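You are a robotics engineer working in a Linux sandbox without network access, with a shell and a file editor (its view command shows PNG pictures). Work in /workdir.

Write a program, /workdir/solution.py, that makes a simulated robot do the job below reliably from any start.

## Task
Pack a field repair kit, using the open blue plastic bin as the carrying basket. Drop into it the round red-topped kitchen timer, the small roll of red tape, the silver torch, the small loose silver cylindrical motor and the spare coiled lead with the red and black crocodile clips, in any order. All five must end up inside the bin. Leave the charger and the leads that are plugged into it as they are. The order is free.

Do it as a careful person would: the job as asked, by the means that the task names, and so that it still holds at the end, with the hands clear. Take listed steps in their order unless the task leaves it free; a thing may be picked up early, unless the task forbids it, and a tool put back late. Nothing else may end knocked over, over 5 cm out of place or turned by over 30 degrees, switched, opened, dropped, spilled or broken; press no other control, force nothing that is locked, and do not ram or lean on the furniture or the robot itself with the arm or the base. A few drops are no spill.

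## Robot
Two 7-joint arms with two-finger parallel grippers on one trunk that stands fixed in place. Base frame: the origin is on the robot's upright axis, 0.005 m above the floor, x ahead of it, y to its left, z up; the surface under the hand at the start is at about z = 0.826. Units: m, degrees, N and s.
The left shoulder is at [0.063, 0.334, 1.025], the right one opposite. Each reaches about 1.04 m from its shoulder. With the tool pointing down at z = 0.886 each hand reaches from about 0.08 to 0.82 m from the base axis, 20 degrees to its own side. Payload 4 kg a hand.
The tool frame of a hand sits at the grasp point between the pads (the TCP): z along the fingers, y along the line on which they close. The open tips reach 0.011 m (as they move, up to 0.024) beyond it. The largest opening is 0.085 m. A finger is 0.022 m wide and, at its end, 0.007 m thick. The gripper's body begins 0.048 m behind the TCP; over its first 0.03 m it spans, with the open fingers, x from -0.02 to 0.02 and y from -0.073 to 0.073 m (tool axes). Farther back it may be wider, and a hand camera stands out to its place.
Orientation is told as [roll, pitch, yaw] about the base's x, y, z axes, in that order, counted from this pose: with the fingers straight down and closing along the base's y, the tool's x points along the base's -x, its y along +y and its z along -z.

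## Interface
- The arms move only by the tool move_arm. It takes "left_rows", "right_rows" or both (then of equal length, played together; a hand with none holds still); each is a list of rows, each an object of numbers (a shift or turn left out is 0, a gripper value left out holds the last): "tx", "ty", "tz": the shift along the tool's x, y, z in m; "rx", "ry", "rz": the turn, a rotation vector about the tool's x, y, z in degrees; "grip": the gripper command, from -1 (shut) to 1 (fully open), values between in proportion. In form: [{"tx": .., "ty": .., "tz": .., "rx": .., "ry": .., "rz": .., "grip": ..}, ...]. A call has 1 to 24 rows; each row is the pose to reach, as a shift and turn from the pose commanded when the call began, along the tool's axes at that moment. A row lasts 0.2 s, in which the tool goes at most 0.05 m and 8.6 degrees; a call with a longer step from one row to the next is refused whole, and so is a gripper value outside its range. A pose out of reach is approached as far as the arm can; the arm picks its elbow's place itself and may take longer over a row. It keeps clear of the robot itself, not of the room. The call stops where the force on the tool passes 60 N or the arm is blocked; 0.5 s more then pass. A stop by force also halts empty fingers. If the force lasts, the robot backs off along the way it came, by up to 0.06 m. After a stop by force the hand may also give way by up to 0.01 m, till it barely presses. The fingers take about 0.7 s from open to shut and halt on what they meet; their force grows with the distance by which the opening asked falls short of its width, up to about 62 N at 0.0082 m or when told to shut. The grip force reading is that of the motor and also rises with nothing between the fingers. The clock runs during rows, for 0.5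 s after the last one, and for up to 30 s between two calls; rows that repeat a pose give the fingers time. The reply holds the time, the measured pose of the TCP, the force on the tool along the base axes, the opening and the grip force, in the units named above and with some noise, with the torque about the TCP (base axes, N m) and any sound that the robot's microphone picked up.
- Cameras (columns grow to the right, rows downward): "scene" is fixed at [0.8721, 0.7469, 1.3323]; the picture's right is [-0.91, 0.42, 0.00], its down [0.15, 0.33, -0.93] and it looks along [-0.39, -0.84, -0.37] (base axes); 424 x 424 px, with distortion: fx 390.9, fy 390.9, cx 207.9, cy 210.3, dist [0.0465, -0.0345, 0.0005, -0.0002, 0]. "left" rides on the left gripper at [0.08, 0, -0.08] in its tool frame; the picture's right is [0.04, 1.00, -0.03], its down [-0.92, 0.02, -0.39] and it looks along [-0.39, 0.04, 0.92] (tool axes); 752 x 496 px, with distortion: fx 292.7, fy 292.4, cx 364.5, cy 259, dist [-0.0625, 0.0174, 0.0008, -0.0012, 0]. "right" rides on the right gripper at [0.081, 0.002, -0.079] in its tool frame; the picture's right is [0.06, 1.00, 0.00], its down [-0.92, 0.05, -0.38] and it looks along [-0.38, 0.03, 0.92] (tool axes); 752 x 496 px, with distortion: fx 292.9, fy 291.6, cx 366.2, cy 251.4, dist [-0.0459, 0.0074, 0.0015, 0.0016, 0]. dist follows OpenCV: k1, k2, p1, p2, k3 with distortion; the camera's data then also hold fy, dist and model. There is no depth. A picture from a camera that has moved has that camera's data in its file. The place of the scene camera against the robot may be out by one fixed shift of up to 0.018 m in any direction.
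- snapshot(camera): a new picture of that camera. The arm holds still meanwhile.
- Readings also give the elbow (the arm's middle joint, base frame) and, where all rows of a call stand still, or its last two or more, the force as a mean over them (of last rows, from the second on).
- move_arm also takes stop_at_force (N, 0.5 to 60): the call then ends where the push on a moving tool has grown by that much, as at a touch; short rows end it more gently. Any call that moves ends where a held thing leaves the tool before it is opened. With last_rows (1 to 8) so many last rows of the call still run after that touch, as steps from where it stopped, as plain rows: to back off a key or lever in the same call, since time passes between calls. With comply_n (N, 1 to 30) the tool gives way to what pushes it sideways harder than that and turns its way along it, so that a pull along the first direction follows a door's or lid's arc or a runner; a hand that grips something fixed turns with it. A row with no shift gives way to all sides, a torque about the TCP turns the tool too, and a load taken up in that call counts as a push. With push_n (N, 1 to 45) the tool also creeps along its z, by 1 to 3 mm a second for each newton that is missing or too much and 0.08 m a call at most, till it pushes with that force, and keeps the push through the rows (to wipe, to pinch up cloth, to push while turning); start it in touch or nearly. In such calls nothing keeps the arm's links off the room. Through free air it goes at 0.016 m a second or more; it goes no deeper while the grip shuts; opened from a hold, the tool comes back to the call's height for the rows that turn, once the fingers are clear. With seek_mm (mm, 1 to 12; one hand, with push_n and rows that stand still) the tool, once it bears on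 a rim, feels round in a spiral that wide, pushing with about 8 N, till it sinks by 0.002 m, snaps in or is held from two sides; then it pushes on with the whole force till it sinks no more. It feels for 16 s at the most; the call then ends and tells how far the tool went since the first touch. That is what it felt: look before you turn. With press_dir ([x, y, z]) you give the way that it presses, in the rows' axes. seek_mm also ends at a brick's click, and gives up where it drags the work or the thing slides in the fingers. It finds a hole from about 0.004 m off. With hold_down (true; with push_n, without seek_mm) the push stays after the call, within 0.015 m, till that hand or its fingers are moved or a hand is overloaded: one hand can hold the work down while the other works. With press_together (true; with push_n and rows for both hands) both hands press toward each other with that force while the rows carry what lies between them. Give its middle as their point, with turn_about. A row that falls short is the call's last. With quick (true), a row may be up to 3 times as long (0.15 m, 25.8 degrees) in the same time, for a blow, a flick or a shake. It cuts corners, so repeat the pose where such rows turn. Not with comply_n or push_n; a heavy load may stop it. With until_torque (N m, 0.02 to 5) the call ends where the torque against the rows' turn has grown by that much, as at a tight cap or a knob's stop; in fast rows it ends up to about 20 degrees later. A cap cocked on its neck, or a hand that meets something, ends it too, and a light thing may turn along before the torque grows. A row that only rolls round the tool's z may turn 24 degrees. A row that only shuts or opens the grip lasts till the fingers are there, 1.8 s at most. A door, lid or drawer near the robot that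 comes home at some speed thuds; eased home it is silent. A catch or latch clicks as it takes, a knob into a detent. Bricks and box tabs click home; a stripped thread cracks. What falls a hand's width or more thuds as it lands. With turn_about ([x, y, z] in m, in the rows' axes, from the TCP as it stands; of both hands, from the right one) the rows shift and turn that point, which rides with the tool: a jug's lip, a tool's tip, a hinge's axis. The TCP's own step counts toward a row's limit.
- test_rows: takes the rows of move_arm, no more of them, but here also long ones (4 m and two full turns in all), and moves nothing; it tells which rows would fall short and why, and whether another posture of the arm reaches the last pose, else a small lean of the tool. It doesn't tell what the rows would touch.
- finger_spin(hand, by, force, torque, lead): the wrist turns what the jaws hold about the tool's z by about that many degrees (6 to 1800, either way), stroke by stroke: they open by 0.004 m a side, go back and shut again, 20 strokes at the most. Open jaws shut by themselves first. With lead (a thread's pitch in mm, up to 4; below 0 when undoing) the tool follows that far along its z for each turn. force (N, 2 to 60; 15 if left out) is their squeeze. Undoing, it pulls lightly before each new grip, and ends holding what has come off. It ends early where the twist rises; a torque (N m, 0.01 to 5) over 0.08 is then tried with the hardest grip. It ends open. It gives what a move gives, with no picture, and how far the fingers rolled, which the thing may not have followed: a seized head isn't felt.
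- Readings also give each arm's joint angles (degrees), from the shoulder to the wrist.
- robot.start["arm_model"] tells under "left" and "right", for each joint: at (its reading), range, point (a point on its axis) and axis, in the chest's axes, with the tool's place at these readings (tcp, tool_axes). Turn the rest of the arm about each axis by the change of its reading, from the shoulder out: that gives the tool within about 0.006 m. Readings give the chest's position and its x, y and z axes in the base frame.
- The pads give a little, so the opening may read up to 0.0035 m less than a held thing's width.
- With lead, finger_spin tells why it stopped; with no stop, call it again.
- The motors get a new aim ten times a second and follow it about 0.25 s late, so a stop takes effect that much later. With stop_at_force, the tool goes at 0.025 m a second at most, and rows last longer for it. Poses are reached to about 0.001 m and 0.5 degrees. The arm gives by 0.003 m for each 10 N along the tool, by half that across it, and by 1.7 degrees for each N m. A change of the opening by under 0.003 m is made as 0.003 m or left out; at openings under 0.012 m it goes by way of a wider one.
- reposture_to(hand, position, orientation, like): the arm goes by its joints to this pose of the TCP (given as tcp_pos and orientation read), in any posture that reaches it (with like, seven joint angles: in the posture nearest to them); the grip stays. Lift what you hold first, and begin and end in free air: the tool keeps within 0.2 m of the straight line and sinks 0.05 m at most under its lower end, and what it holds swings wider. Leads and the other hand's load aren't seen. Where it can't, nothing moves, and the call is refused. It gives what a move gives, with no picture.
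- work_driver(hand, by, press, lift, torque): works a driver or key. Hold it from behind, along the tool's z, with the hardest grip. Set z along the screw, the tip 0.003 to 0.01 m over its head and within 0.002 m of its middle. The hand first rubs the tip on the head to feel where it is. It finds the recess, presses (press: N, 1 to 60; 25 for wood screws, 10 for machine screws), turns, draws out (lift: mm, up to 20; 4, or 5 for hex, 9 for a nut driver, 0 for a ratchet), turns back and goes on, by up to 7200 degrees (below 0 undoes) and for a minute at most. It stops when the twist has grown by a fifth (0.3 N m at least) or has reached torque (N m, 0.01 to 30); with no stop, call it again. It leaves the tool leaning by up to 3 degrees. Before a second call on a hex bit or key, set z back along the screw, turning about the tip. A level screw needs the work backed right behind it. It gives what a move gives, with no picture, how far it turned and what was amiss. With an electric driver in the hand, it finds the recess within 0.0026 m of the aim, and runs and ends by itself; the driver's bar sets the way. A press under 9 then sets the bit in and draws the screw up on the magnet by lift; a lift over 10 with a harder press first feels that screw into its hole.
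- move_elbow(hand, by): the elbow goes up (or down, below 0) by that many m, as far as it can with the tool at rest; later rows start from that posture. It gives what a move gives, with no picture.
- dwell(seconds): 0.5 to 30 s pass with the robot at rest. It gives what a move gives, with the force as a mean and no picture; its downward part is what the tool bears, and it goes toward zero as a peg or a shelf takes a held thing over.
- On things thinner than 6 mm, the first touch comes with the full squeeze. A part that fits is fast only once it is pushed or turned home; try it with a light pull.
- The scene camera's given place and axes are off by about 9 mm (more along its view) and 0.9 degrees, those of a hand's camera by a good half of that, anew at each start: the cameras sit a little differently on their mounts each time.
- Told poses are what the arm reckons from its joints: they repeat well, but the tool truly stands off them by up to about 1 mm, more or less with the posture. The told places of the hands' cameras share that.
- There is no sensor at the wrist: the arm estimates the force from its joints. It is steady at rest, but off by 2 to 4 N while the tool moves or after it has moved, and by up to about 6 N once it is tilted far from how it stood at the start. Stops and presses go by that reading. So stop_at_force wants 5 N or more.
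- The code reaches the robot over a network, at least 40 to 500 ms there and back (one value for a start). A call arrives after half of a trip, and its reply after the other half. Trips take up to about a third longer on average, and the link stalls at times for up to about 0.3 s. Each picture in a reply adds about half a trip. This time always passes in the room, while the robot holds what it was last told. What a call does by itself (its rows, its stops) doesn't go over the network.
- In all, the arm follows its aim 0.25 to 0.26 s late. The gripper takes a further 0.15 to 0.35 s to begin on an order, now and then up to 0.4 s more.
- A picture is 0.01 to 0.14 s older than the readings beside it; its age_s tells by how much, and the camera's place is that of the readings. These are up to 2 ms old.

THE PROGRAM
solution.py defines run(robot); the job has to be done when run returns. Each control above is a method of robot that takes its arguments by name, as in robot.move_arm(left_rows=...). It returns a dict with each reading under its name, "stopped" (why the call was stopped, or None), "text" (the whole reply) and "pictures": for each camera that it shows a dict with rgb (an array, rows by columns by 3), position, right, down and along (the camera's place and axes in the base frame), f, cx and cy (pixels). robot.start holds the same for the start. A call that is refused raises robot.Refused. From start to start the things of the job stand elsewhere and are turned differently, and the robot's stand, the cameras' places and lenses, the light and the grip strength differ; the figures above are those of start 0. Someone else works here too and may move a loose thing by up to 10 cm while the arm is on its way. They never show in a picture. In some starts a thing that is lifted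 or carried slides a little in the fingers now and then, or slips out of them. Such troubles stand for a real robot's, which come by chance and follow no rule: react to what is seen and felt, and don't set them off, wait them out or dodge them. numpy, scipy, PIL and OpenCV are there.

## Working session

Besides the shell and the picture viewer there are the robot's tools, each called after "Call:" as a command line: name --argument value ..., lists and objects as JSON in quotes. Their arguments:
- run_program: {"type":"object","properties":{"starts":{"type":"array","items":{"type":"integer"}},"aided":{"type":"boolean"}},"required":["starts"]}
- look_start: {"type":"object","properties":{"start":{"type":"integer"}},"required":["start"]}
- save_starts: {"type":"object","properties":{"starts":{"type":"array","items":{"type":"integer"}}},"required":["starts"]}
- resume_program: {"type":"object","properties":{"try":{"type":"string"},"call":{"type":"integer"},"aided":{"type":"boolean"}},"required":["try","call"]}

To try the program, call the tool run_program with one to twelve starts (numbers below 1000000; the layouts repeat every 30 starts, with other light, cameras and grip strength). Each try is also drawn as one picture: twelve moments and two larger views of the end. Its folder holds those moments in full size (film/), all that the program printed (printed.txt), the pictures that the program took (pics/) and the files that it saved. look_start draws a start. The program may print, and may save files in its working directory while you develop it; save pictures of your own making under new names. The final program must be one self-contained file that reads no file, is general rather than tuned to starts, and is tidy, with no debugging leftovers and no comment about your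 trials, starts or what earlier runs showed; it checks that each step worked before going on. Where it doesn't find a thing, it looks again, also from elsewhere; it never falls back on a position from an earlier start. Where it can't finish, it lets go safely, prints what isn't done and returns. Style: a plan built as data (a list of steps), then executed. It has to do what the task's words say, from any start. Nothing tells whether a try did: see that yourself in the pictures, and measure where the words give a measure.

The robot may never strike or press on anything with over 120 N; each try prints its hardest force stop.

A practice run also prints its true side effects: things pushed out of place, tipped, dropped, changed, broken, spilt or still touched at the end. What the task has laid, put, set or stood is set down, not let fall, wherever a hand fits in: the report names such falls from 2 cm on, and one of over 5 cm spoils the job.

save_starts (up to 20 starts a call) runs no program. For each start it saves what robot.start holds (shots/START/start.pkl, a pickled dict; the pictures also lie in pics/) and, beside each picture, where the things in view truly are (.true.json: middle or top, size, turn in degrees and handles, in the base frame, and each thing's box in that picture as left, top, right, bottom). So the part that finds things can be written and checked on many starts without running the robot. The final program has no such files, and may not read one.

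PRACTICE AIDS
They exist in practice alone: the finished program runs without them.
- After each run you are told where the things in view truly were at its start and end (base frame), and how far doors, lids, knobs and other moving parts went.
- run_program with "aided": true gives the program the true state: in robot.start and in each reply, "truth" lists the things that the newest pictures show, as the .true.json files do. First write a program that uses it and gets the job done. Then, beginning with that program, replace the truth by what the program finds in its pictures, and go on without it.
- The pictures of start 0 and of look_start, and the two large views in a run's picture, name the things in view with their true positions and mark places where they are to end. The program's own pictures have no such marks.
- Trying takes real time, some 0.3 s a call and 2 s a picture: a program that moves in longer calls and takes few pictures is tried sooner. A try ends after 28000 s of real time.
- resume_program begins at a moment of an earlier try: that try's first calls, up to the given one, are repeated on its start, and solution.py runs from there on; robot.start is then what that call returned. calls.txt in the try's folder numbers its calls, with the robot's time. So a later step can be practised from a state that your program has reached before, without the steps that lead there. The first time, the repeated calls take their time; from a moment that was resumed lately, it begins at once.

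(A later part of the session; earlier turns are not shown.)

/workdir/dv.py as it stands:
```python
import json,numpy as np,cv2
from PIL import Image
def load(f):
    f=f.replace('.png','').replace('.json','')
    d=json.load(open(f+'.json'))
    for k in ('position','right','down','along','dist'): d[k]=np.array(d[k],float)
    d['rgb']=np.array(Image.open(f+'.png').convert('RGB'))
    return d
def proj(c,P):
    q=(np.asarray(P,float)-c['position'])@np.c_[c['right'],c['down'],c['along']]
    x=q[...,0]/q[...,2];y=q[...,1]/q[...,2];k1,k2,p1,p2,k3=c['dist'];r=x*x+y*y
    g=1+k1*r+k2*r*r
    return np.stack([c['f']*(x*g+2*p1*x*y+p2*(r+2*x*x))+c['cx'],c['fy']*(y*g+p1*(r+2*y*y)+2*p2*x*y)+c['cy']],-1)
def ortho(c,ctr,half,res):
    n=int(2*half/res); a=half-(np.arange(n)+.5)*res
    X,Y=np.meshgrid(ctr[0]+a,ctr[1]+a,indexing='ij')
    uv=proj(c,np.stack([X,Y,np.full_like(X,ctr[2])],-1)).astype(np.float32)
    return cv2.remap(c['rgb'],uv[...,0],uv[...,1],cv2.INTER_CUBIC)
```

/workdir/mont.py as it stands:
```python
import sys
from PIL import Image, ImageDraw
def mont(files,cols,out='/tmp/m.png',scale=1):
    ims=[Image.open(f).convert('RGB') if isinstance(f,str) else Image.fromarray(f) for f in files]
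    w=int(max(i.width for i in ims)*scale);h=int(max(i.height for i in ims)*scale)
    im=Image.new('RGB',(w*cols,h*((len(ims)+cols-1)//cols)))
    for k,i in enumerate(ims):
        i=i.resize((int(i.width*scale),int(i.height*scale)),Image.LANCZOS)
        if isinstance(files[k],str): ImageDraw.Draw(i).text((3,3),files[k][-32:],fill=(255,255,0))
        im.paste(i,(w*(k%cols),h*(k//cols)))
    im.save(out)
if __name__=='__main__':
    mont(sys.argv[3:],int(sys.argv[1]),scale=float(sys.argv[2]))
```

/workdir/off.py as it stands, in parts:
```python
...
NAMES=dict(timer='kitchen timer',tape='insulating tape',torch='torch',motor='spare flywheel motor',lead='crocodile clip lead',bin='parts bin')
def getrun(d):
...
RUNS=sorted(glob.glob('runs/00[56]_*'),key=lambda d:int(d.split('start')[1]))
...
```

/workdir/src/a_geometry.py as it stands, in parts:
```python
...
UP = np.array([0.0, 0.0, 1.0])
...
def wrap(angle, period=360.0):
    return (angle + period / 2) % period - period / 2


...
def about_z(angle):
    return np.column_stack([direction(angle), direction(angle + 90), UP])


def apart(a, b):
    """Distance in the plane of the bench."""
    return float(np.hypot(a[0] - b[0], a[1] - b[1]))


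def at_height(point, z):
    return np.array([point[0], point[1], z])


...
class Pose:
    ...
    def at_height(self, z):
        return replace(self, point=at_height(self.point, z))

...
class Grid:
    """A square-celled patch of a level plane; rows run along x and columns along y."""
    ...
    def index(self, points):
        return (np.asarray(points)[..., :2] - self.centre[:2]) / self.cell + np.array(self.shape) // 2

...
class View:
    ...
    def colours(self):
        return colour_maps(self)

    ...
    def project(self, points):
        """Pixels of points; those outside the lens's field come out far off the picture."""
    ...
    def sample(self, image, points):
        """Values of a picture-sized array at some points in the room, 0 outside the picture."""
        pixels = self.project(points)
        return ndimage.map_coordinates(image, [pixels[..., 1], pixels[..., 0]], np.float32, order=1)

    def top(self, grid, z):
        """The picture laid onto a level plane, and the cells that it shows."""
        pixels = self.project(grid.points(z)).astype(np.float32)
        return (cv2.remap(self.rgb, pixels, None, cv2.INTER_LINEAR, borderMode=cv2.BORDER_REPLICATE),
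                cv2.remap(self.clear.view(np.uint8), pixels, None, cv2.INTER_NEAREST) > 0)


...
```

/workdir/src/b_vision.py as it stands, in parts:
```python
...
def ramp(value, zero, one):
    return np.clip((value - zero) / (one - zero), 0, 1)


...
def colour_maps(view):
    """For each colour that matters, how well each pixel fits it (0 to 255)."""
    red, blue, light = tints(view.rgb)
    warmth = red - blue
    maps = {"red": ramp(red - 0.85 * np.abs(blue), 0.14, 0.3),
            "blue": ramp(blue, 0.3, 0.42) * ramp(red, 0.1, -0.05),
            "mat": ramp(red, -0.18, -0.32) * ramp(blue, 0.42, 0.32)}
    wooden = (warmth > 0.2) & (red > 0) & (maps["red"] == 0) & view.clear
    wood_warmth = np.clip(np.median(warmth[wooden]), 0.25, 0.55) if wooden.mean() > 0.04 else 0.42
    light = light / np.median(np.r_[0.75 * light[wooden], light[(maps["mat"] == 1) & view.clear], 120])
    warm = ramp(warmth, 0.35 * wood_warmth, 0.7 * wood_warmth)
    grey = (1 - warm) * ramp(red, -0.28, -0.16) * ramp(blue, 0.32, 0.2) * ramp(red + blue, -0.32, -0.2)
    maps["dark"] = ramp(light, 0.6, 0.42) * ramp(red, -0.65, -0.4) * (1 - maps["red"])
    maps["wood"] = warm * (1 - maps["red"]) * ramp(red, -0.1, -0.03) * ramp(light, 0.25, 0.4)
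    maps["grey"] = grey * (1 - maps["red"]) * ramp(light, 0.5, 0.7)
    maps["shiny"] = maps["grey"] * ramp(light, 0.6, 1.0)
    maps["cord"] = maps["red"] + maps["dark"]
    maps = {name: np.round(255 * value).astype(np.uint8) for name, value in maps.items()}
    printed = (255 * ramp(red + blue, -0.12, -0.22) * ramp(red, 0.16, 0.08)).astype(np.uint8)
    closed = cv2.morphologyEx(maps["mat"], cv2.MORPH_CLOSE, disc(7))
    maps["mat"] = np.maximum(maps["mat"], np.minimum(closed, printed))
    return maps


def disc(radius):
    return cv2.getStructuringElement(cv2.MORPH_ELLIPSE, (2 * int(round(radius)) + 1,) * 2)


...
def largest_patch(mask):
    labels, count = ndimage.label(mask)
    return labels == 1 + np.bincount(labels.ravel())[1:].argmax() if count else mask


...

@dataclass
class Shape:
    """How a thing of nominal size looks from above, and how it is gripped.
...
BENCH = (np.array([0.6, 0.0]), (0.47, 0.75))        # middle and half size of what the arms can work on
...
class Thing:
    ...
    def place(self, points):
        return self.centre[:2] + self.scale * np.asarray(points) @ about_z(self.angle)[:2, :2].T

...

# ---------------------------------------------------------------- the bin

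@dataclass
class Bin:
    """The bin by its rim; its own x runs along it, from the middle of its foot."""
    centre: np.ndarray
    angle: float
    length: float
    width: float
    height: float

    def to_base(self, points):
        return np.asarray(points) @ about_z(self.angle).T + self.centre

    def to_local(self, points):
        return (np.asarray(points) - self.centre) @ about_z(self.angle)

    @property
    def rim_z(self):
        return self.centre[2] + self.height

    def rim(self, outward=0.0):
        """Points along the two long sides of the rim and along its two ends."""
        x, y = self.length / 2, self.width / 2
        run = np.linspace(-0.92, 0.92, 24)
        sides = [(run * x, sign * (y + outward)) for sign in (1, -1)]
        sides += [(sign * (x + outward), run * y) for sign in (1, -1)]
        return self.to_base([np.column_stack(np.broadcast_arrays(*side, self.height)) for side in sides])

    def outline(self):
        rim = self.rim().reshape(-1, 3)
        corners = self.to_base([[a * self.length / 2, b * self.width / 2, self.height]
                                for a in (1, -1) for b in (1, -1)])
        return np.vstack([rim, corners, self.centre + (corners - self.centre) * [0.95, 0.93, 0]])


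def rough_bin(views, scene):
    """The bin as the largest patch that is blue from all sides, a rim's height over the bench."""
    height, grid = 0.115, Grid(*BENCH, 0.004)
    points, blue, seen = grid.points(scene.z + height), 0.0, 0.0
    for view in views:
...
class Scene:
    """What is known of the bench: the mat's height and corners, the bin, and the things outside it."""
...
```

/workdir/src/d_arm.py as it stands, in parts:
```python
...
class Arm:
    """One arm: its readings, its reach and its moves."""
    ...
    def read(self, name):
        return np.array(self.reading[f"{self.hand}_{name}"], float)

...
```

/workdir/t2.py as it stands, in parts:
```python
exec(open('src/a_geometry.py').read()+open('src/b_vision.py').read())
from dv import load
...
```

```bash
cd /workdir && python - <<'E'
s=open('src/b_vision.py').read()
a=s.index("# ---------------------------------------------------------------- the bin")
b=s.index("@dataclass\nclass Scene")
new='''# ---------------------------------------------------------------- the bin

FRONT_SHARE = 0.54          # height of the bin's low front wall against that of the others


@dataclass
class Bin:
    """The bin by its rim; its own x runs from the middle of its foot toward the low front wall."""
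    centre: np.ndarray
    angle: float
    length: float
    width: float
    height: float

    def to_base(self, points):
        return np.asarray(points) @ about_z(self.angle).T + self.centre

    def to_local(self, points):
        return (np.asarray(points) - self.centre) @ about_z(self.angle)

    @property
    def rim_z(self):
        return self.centre[2] + self.height

    @property
    def walls(self):
        """The left, right, front and back wall's upper edge: its distances from the middle and its heights."""
        return (np.array([self.width, self.width, self.length - 0.005, self.length]) / 2,
                self.height * np.array([1, 1, FRONT_SHARE, 1]))

    def rim(self, outward=0.0):
        """Points along each wall's upper edge."""
        run = np.linspace(-0.45, 0.45, 24)
        (left, right, front, back), heights = self.walls[0] + outward, self.walls[1]
        lines = [(run * self.length, left), (run * self.length, -right),
                 (front, 0.8 * run * self.width), (-back, run * self.width)]
        return self.to_base([np.column_stack(np.broadcast_arrays(*line, z)) for line, z in zip(lines, heights)])

    def outline(self):
        corners = np.array([[a * self.length / 2, b * self.width / 2, self.height] for a in (1, -1) for b in (1, -1)])
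        return np.vstack([*self.rim(), self.to_base(corners), self.to_base(corners * [0.95, 0.93, 0])])


def rough_bin(views, scene):
    """The bin as the largest patch that is blue from all sides, a rim's height over the bench."""
    height, grid = scene.bin.height if scene.bin else 0.115, Grid(*BENCH, 0.004)
    points, blue, seen = grid.points(scene.z + height), 0.0, 0.0
    for view in views:
        mask = cv2.morphologyEx((view.colours["blue"] > 127).astype(np.uint8), cv2.MORPH_OPEN, disc(2))
        for contour in cv2.findContours(mask, cv2.RETR_EXTERNAL, cv2.CHAIN_APPROX_SIMPLE)[0]:
            cv2.fillConvexPoly(mask, cv2.convexHull(contour), 1)
        blue += view.sample(mask & view.clear, points)
        seen += view.sample(view.clear, points)
    cells = np.argwhere(largest_patch(blue > 0.7 * seen + 0.1))
    if len(cells) * grid.cell ** 2 < 0.015:
        return None
    centre, (length, width), angle = cv2.minAreaRect(grid.place(*cells.T).astype(np.float32))
    if length < width:
        length, width, angle = width, length, angle + 90
    return Bin(at_height(centre, scene.z), angle, length, width, height)


def rim_pixels(box, view, search):
    """Where the blue ends near each wall's expected edge, if that wall is seen from within."""
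    offsets = np.arange(-search - 0.004, search + 0.004, 0.0005)
    lines = box.rim()[:, :, None] + (box.rim(1.0) - box.rim())[:, :, None] * offsets[:, None]
    blue, clear = view.sample(view.colours["bluish"], lines) / 255, view.sample(view.clear, lines) > 0.99
    fall = -ndimage.gaussian_filter1d(blue, 2, axis=2, order=1)
    fall[~ndimage.minimum_filter1d(clear, 13, axis=2)] = 0
    fall[(np.roll(blue, 7, axis=2) < 0.69) | (np.roll(blue, -7, axis=2) > 0.69)] = 0
    fall[..., :8] = fall[..., -8:] = 0
    x, y, _ = box.to_local(view.place)
    within = np.array([y, -y, x, -x]) < box.walls[0] + 0.005
    return [(side, view.project(lines[side, k, fall[side, k].argmax()]))
            for side, k in np.argwhere(fall.max(axis=2) > 0.027) if within[side]]


def fit_rim(box, views, sized, searches):
    """The bin fitted to the edges in the views, and the number of edge points on each of its walls."""
    def changed(x):
        return Bin(box.centre + [x[0], x[1], 0], box.angle + 500 * x[2],
                   box.length + x[3], box.width + x[4], box.height + x[5])

    def errors(x):
        trial = changed(x)
        distances, heights = trial.walls
        origins, ways = trial.to_local(places), rays @ about_z(trial.angle)
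        hits = origins + ways * ((heights[sides] - origins[:, 2]) / ways[:, 2])[:, None]
        gaps = np.abs(np.where(sides < 2, hits[:, 1], hits[:, 0])) - distances[sides]
        return np.r_[gaps, x * ([0.01] * 3 + [100 if sized else 0.05] * 3)] / 0.001

    for search in searches:
        edges = [(view, *zip(*found)) for view in views if (found := rim_pixels(box, view, search))]
        if not edges:
            return box, np.zeros(4)
        sides = np.concatenate([sides for _, sides, _ in edges])
        places = np.vstack([np.tile(view.place, (len(pixels), 1)) for view, _, pixels in edges])
        rays = np.vstack([view.rays(pixels) for view, _, pixels in edges])
        fit = optimize.least_squares(errors, np.zeros(6), loss="soft_l1", x_scale=0.001)
        box = changed(fit.x)
    return box, np.bincount(sides[np.abs(fit.fun[:-6]) < 1.5], minlength=4)


def find_bin(views, scene):
    """The bin in these views, or None. A size that the scene already holds is kept."""
    rough = rough_bin(views, scene)
    if rough is None:
        return None
    sized = scene.bin is not None
    starts = [replace(scene.bin or rough, centre=rough.centre, angle=rough.angle + turn) for turn in (0, 180)]
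    fits = [fit_rim(start, views, sized, (0.03, 0.012, 0.005)) for start in starts]
    box, support = max(fits, key=lambda fit: fit[1].sum() - 100 * front_blueness(fit[0], views))
    _DBG.append((fits, [front_blueness(f[0], views) for f in fits]))
    plausible = 0.17 < box.length < 0.3 and 0.11 < box.width < 0.2 and 0.08 < box.height < 0.17
    return box if plausible and support.min() >= 6 else None


def front_blueness(box, views):
    """How much of the gap over the front wall shows blue, in the views that look out through it."""
    gap = box.rim()[2] + 0.3 * box.height * UP
    blue = seen = 0.0
    for view in views:
        x, y, _ = box.to_local(view.place)
        if x < box.length / 2 - 0.04:
            clear = view.sample(view.clear, gap) * (np.abs(y) < box.length / 2 - x + box.width / 2)
            blue, seen = blue + clear @ view.sample(view.colours["blue"], gap) / 255, seen + clear.sum()
    return (blue + 0.5) / (seen + 1)


_DBG=[]
'''
s=s[:a]+new+s[b:]
s=s.replace('''            "mat": ramp(red, -0.18''','''            "bluish": ramp(blue, 0.05, 0.5),
            "mat": ramp(red, -0.18''')
open('src/b_vision.py','w').write(s)
E
cat > t9.py <<'E'
exec(open('off.py').read())
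def berr(b,t):
    if b is None: return 'None'
    return 'd%.1f a%.1f L%+.1f W%+.1f H%+.1f'%(apart(b.centre,t['centre'])*1000,wrap(b.angle-t['yaw']+90),(b.length-t['size'][1])*1000,(b.width-t['size'][0])*1000,(b.rim_z-t['foot_top_z'][1])*1000)
for d in RUNS:
    V,T=getrun(d);z=T['kitchen timer']['foot_top_z'][0]
    S=[v for v in V if v.tag=='survey'];B=[v for v in V if v.tag=='parts bin']
    for v in S+B: v.colours
    sc=Scene(z);t0=time.time();sc.bin=find_bin(S,sc);t1=time.time()-t0
    f=_DBG[-1]
    print(d[-7:],berr(sc.bin,S[-1].T['parts bin']),[x[1] for x in f[0]],np.round(f[1],2),round(t1,2))
    b=find_bin(B[:1],sc);f=_DBG[-1]
    print('      close',berr(b,B[-1].T['parts bin']),[x[1] for x in f[0]],np.round(f[1],2))
E
python t9.py
```

```text
_start1 d1.1 a0.4 L-2.6 W-3.1 H+1.9 [array([129,  86,  87,  48]), array([ 85, 139,  18,  44])] [0.01 0.99] 0.46
      close d0.6 a0.2 L-2.6 W-3.1 H+1.9 [array([24, 24, 24, 24]), array([22, 22, 24,  2])] [0.02 0.02]
_start3 d1.0 a0.3 L+1.1 W-1.7 H-0.5 [array([58, 93, 32, 23]), array([ 92,  53, 114, 132])] [0.78 0.01] 0.44
      close d1.1 a0.2 L+1.1 W-1.7 H-0.5 [array([19, 23, 24,  0]), array([24, 17, 18, 24])] [0.02 0.02]
_start4 d1.0 a-0.3 L+0.6 W-0.6 H-0.4 [array([94, 77, 24, 44]), array([ 78, 107,  25,   1])] [0.02 0.99] 0.39
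      close d1.0 a-0.2 L+0.6 W-0.6 H-0.4 [array([19, 24, 24, 24]), array([22, 17, 24,  0])] [0.02 0.02]
_start5 d2.2 a0.3 L+0.7 W-2.0 H-1.0 [array([92, 24, 68, 85]), array([23, 93, 29, 10])] [0.03 0.67] 0.41
      close d0.4 a0.0 L+0.7 W-2.0 H-1.0 [array([18, 24, 15, 24]), array([22, 19, 18,  0])] [0.02 0.02]
_start6 d1.6 a-0.4 L+2.2 W-1.3 H-1.1 [array([160,  89,  63,  80]), array([ 72, 136,  25,  49])] [0.01 0.18] 0.41
      close d1.0 a-0.3 L+2.2 W-1.3 H-1.1 [array([22, 24, 24, 24]), array([22, 20, 12,  0])] [0.02 0.02]
_start7 d2.8 a0.2 L-0.5 W-0.2 H+0.2 [array([ 80,  80, 121,  60]), array([76, 69,  1, 19])] [0.01 0.01] 0.38
      close d2.4 a0.6 L-0.5 W-0.2 H+0.2 [array([21, 24, 24, 24]), array([22, 19, 21,  0])] [0.02 0.02]
_start9 d1.4 a-0.4 L+0.5 W-0.7 H-0.8 [array([65, 55, 47, 43]), array([55, 82, 19, 19])] [0.02 0.98] 0.35
      close d0.9 a-0.6 L+0.5 W-0.7 H-0.8 [array([24, 24, 24, 11]), array([22, 22, 19, 18])] [0.02 0.02]
start10 d1.6 a-0.6 L-0.9 W-0.8 H-0.6 [array([83, 76,  0, 18]), array([76, 79, 71, 24])] [0.98 0.01] 0.38
      close d1.2 a-0.8 L-0.9 W-0.8 H-0.6 [array([18, 22, 24,  0]), array([24, 21, 23, 24])] [0.02 0.02]
start11 d1.3 a0.6 L+0.5 W-1.1 H+0.1 [array([ 98, 155,  74, 103]), array([148, 115,  38,  23])] [0.   0.01] 0.4
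      close d1.2 a0.5 L+0.5 W-1.1 H+0.1 [array([20, 24,  9, 22]), array([22, 20, 18,  0])] [0.02 0.02]
start14 d1.1 a0.0 L-1.2 W-1.6 H+0.7 [array([175,  98,   0,  21]), array([108, 165, 214, 125])] [0.99 0.  ] 0.48
      close d0.8 a0.0 L-1.2 W-1.6 H+0.7 [array([22, 22, 24, 18]), array([24, 24, 24, 24])] [0.02 0.02]
start18 d1.9 a-0.1 L+1.3 W+0.2 H+0.1 [array([99,  8, 24, 56]), array([ 7, 99,  7,  3])] [0.02 0.98] 0.33
      close d0.5 a-0.2 L+1.3 W+0.2 H+0.1 [array([24, 24, 24, 24]), array([22, 22, 24,  0])] [0.02 0.02]
start19 d2.5 a0.1 L+1.1 W+0.5 H-0.7 [array([88, 52, 43, 52]), array([55, 91, 24, 22])] [0.01 0.98] 0.36
      close d1.5 a0.3 L+1.1 W+0.5 H-0.7 [array([19, 24, 24, 24]), array([22, 19, 24, 19])] [0.02 0.02]
```

```bash
cd /workdir && python - <<'E'
exec(open('off.py').read())
class R: start=pickle.load(open('shots/0/start.pkl','rb'))
A=[Arm(R,h) for h in('left','right')]
print(A[0].shoulder,A[0].upper,A[0].fore,A[0].palm)
for s in range(20):
    T={}
    for f in glob.glob(f'shots/{s}/pics/*.true.json'):
        d=json.load(open(f))
        for t in (d if isinstance(d,list) else d['things']): T[t['name']]=t
    print(s,'z%.2f'%T['parts bin']['foot_top_z'][0],'front%4d'%wrap(T['parts bin']['yaw']-90),' '.join('%s %.2f/%.2f'%(k,*[apart(T[n]['centre'],a.shoulder) for a in A]) for k,n in NAMES.items() if n in T))
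tall={}
for d in RUNS:
    L=pickle.load(open(d+'/views.pkl','rb'));T={}
    for l in L:
        for t in l['truth']: T[t['name']]=t
    z=T['kitchen timer']['foot_top_z'][0]
    for n,t in T.items():
        if 'foot_top_z' in t and n not in NAMES.values() and t['foot_top_z'][1]-z>.024:
            tall.setdefault(n,[]).append((round(t['foot_top_z'][1]-z,3),round(min(apart(t['centre'],T[m]['centre']) for m in NAMES.values()),2)))
for n,v in tall.items(): print(n,max(a for a,b in v),min(b for a,b in v))
E
```

```text
[0.0599 0.3301 1.0246] 0.42073729333159904 0.31440165393967 0.30950008077543373
0 z0.82 front  93 timer 0.67/0.78 tape 0.80/0.55 torch 0.49/0.75 motor 0.86/0.69 lead 0.91/0.84 bin 0.65/0.43
1 z0.78 front  83 timer 0.59/0.59 tape 0.90/0.51 torch 0.31/0.64 motor 0.70/0.57 lead 0.79/0.72 bin 0.52/0.39
2 z0.82 front -85 timer 0.59/0.74 tape 1.04/0.64 torch 0.40/0.65 motor 0.90/0.64 lead 0.92/0.79 bin 0.61/0.34
3 z0.87 front-175 timer 0.73/0.77 tape 0.96/0.62 torch 0.58/0.94 motor 0.82/0.73 lead 0.96/0.91 bin 0.63/0.46
4 z0.76 front  85 timer 0.67/0.62 tape 0.92/0.50 torch 0.48/0.52 motor 0.88/0.63 lead 0.87/0.72 bin 0.59/0.33
5 z0.87 front 131 timer 0.59/0.77 tape 0.96/0.52 torch 0.34/0.66 motor 0.75/0.59 lead 0.92/0.79 bin 0.62/0.33
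6 z0.86 front   9 timer 0.54/0.77 tape 0.90/0.58 torch 0.43/0.73 motor 0.64/0.59 lead 0.83/0.83 bin 0.51/0.44
7 z0.83 front 104 timer 0.67/0.69 tape 0.85/0.52 torch 0.47/0.77 motor 0.89/0.70 lead 0.92/0.80 bin 0.57/0.42
8 z0.75 front  74 timer 0.48/0.73 tape 0.81/0.48 torch 0.30/0.56 motor 0.65/0.52 lead 0.76/0.77 bin 0.53/0.40
9 z0.82 front  65 timer 0.59/0.69 tape 0.86/0.55 torch 0.34/0.66 motor 0.58/0.58 lead 0.79/0.80 bin 0.58/0.32
10 z0.84 front-108 timer 0.58/0.65 tape 0.88/0.48 torch 0.26/0.56 motor 0.64/0.52 lead 0.83/0.75 bin 0.60/0.30
11 z0.85 front 167 timer 0.66/0.59 tape 0.86/0.49 torch 0.24/0.72 motor 0.76/0.59 lead 0.83/0.79 bin 0.40/0.53
12 z0.85 front  75 timer 0.56/0.73 tape 0.90/0.63 torch 0.37/0.82 motor 0.60/0.64 lead 0.81/0.87 bin 0.46/0.45
13 z0.76 front -75 timer 0.56/0.72 tape 0.94/0.56 torch 0.38/0.51 motor 0.75/0.61 lead 0.86/0.75 bin 0.61/0.35
14 z0.78 front-106 timer 0.65/0.71 tape 0.70/0.61 torch 0.49/0.68 motor 0.82/0.67 lead 0.86/0.81 bin 0.57/0.45
15 z0.87 front -80 timer 0.61/0.84 tape 0.82/0.57 torch 0.45/0.83 motor 0.77/0.70 lead 0.91/0.88 bin 0.52/0.44
16 z0.77 front  87 timer 0.66/0.73 tape 0.96/0.60 torch 0.41/0.64 motor 0.73/0.58 lead 0.89/0.81 bin 0.65/0.37
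17 z0.77 front  99 timer 0.55/0.70 tape 0.79/0.48 torch 0.41/0.88 motor 0.65/0.55 lead 0.78/0.78 bin 0.52/0.41
18 z0.74 front  84 timer 0.64/0.51 tape 0.92/0.44 torch 0.36/0.64 motor 0.74/0.52 lead 0.84/0.66 bin 0.52/0.32
19 z0.78 front 103 timer 0.44/0.82 tape 0.72/0.54 torch 0.21/0.75 motor 0.58/0.73 lead 0.70/0.84 bin 0.34/0.52
steel parts dish 0.032 0.34
power adapter 0.029 0.22
balance charger 0.031 0.1
blue charger box 0.046 0.23
dart magazine 0.024 0.17
mains plug 0.06 0.46
storage discharger 0.035 0.26
```

```bash
cd /workdir && cat > t8.py <<'E'
exec(open('off.py').read())
o=[]
for d in RUNS[:12:3]:
    V,T=getrun(d);z=T['kitchen timer']['foot_top_z'][0]
    S=[v for v in V if v.tag=='survey']
    g=Grid(np.array([.6,0]),(.55,.85),.002);P=g.points(z+.01);tot=0;im=0
    for v in S:
        rgb,seen=v.top(g,z+.01);w=seen*((v.place[2]-z)/np.linalg.norm(P-v.place,axis=-1))**30
        im=im+rgb*w[...,None];tot=tot+w
    o.append((im/(tot[...,None]+1e-40)).astype(np.uint8)[::-1,::-1].copy())
mont(o,2)
E
python t8.py
```

```text
(no output)
```

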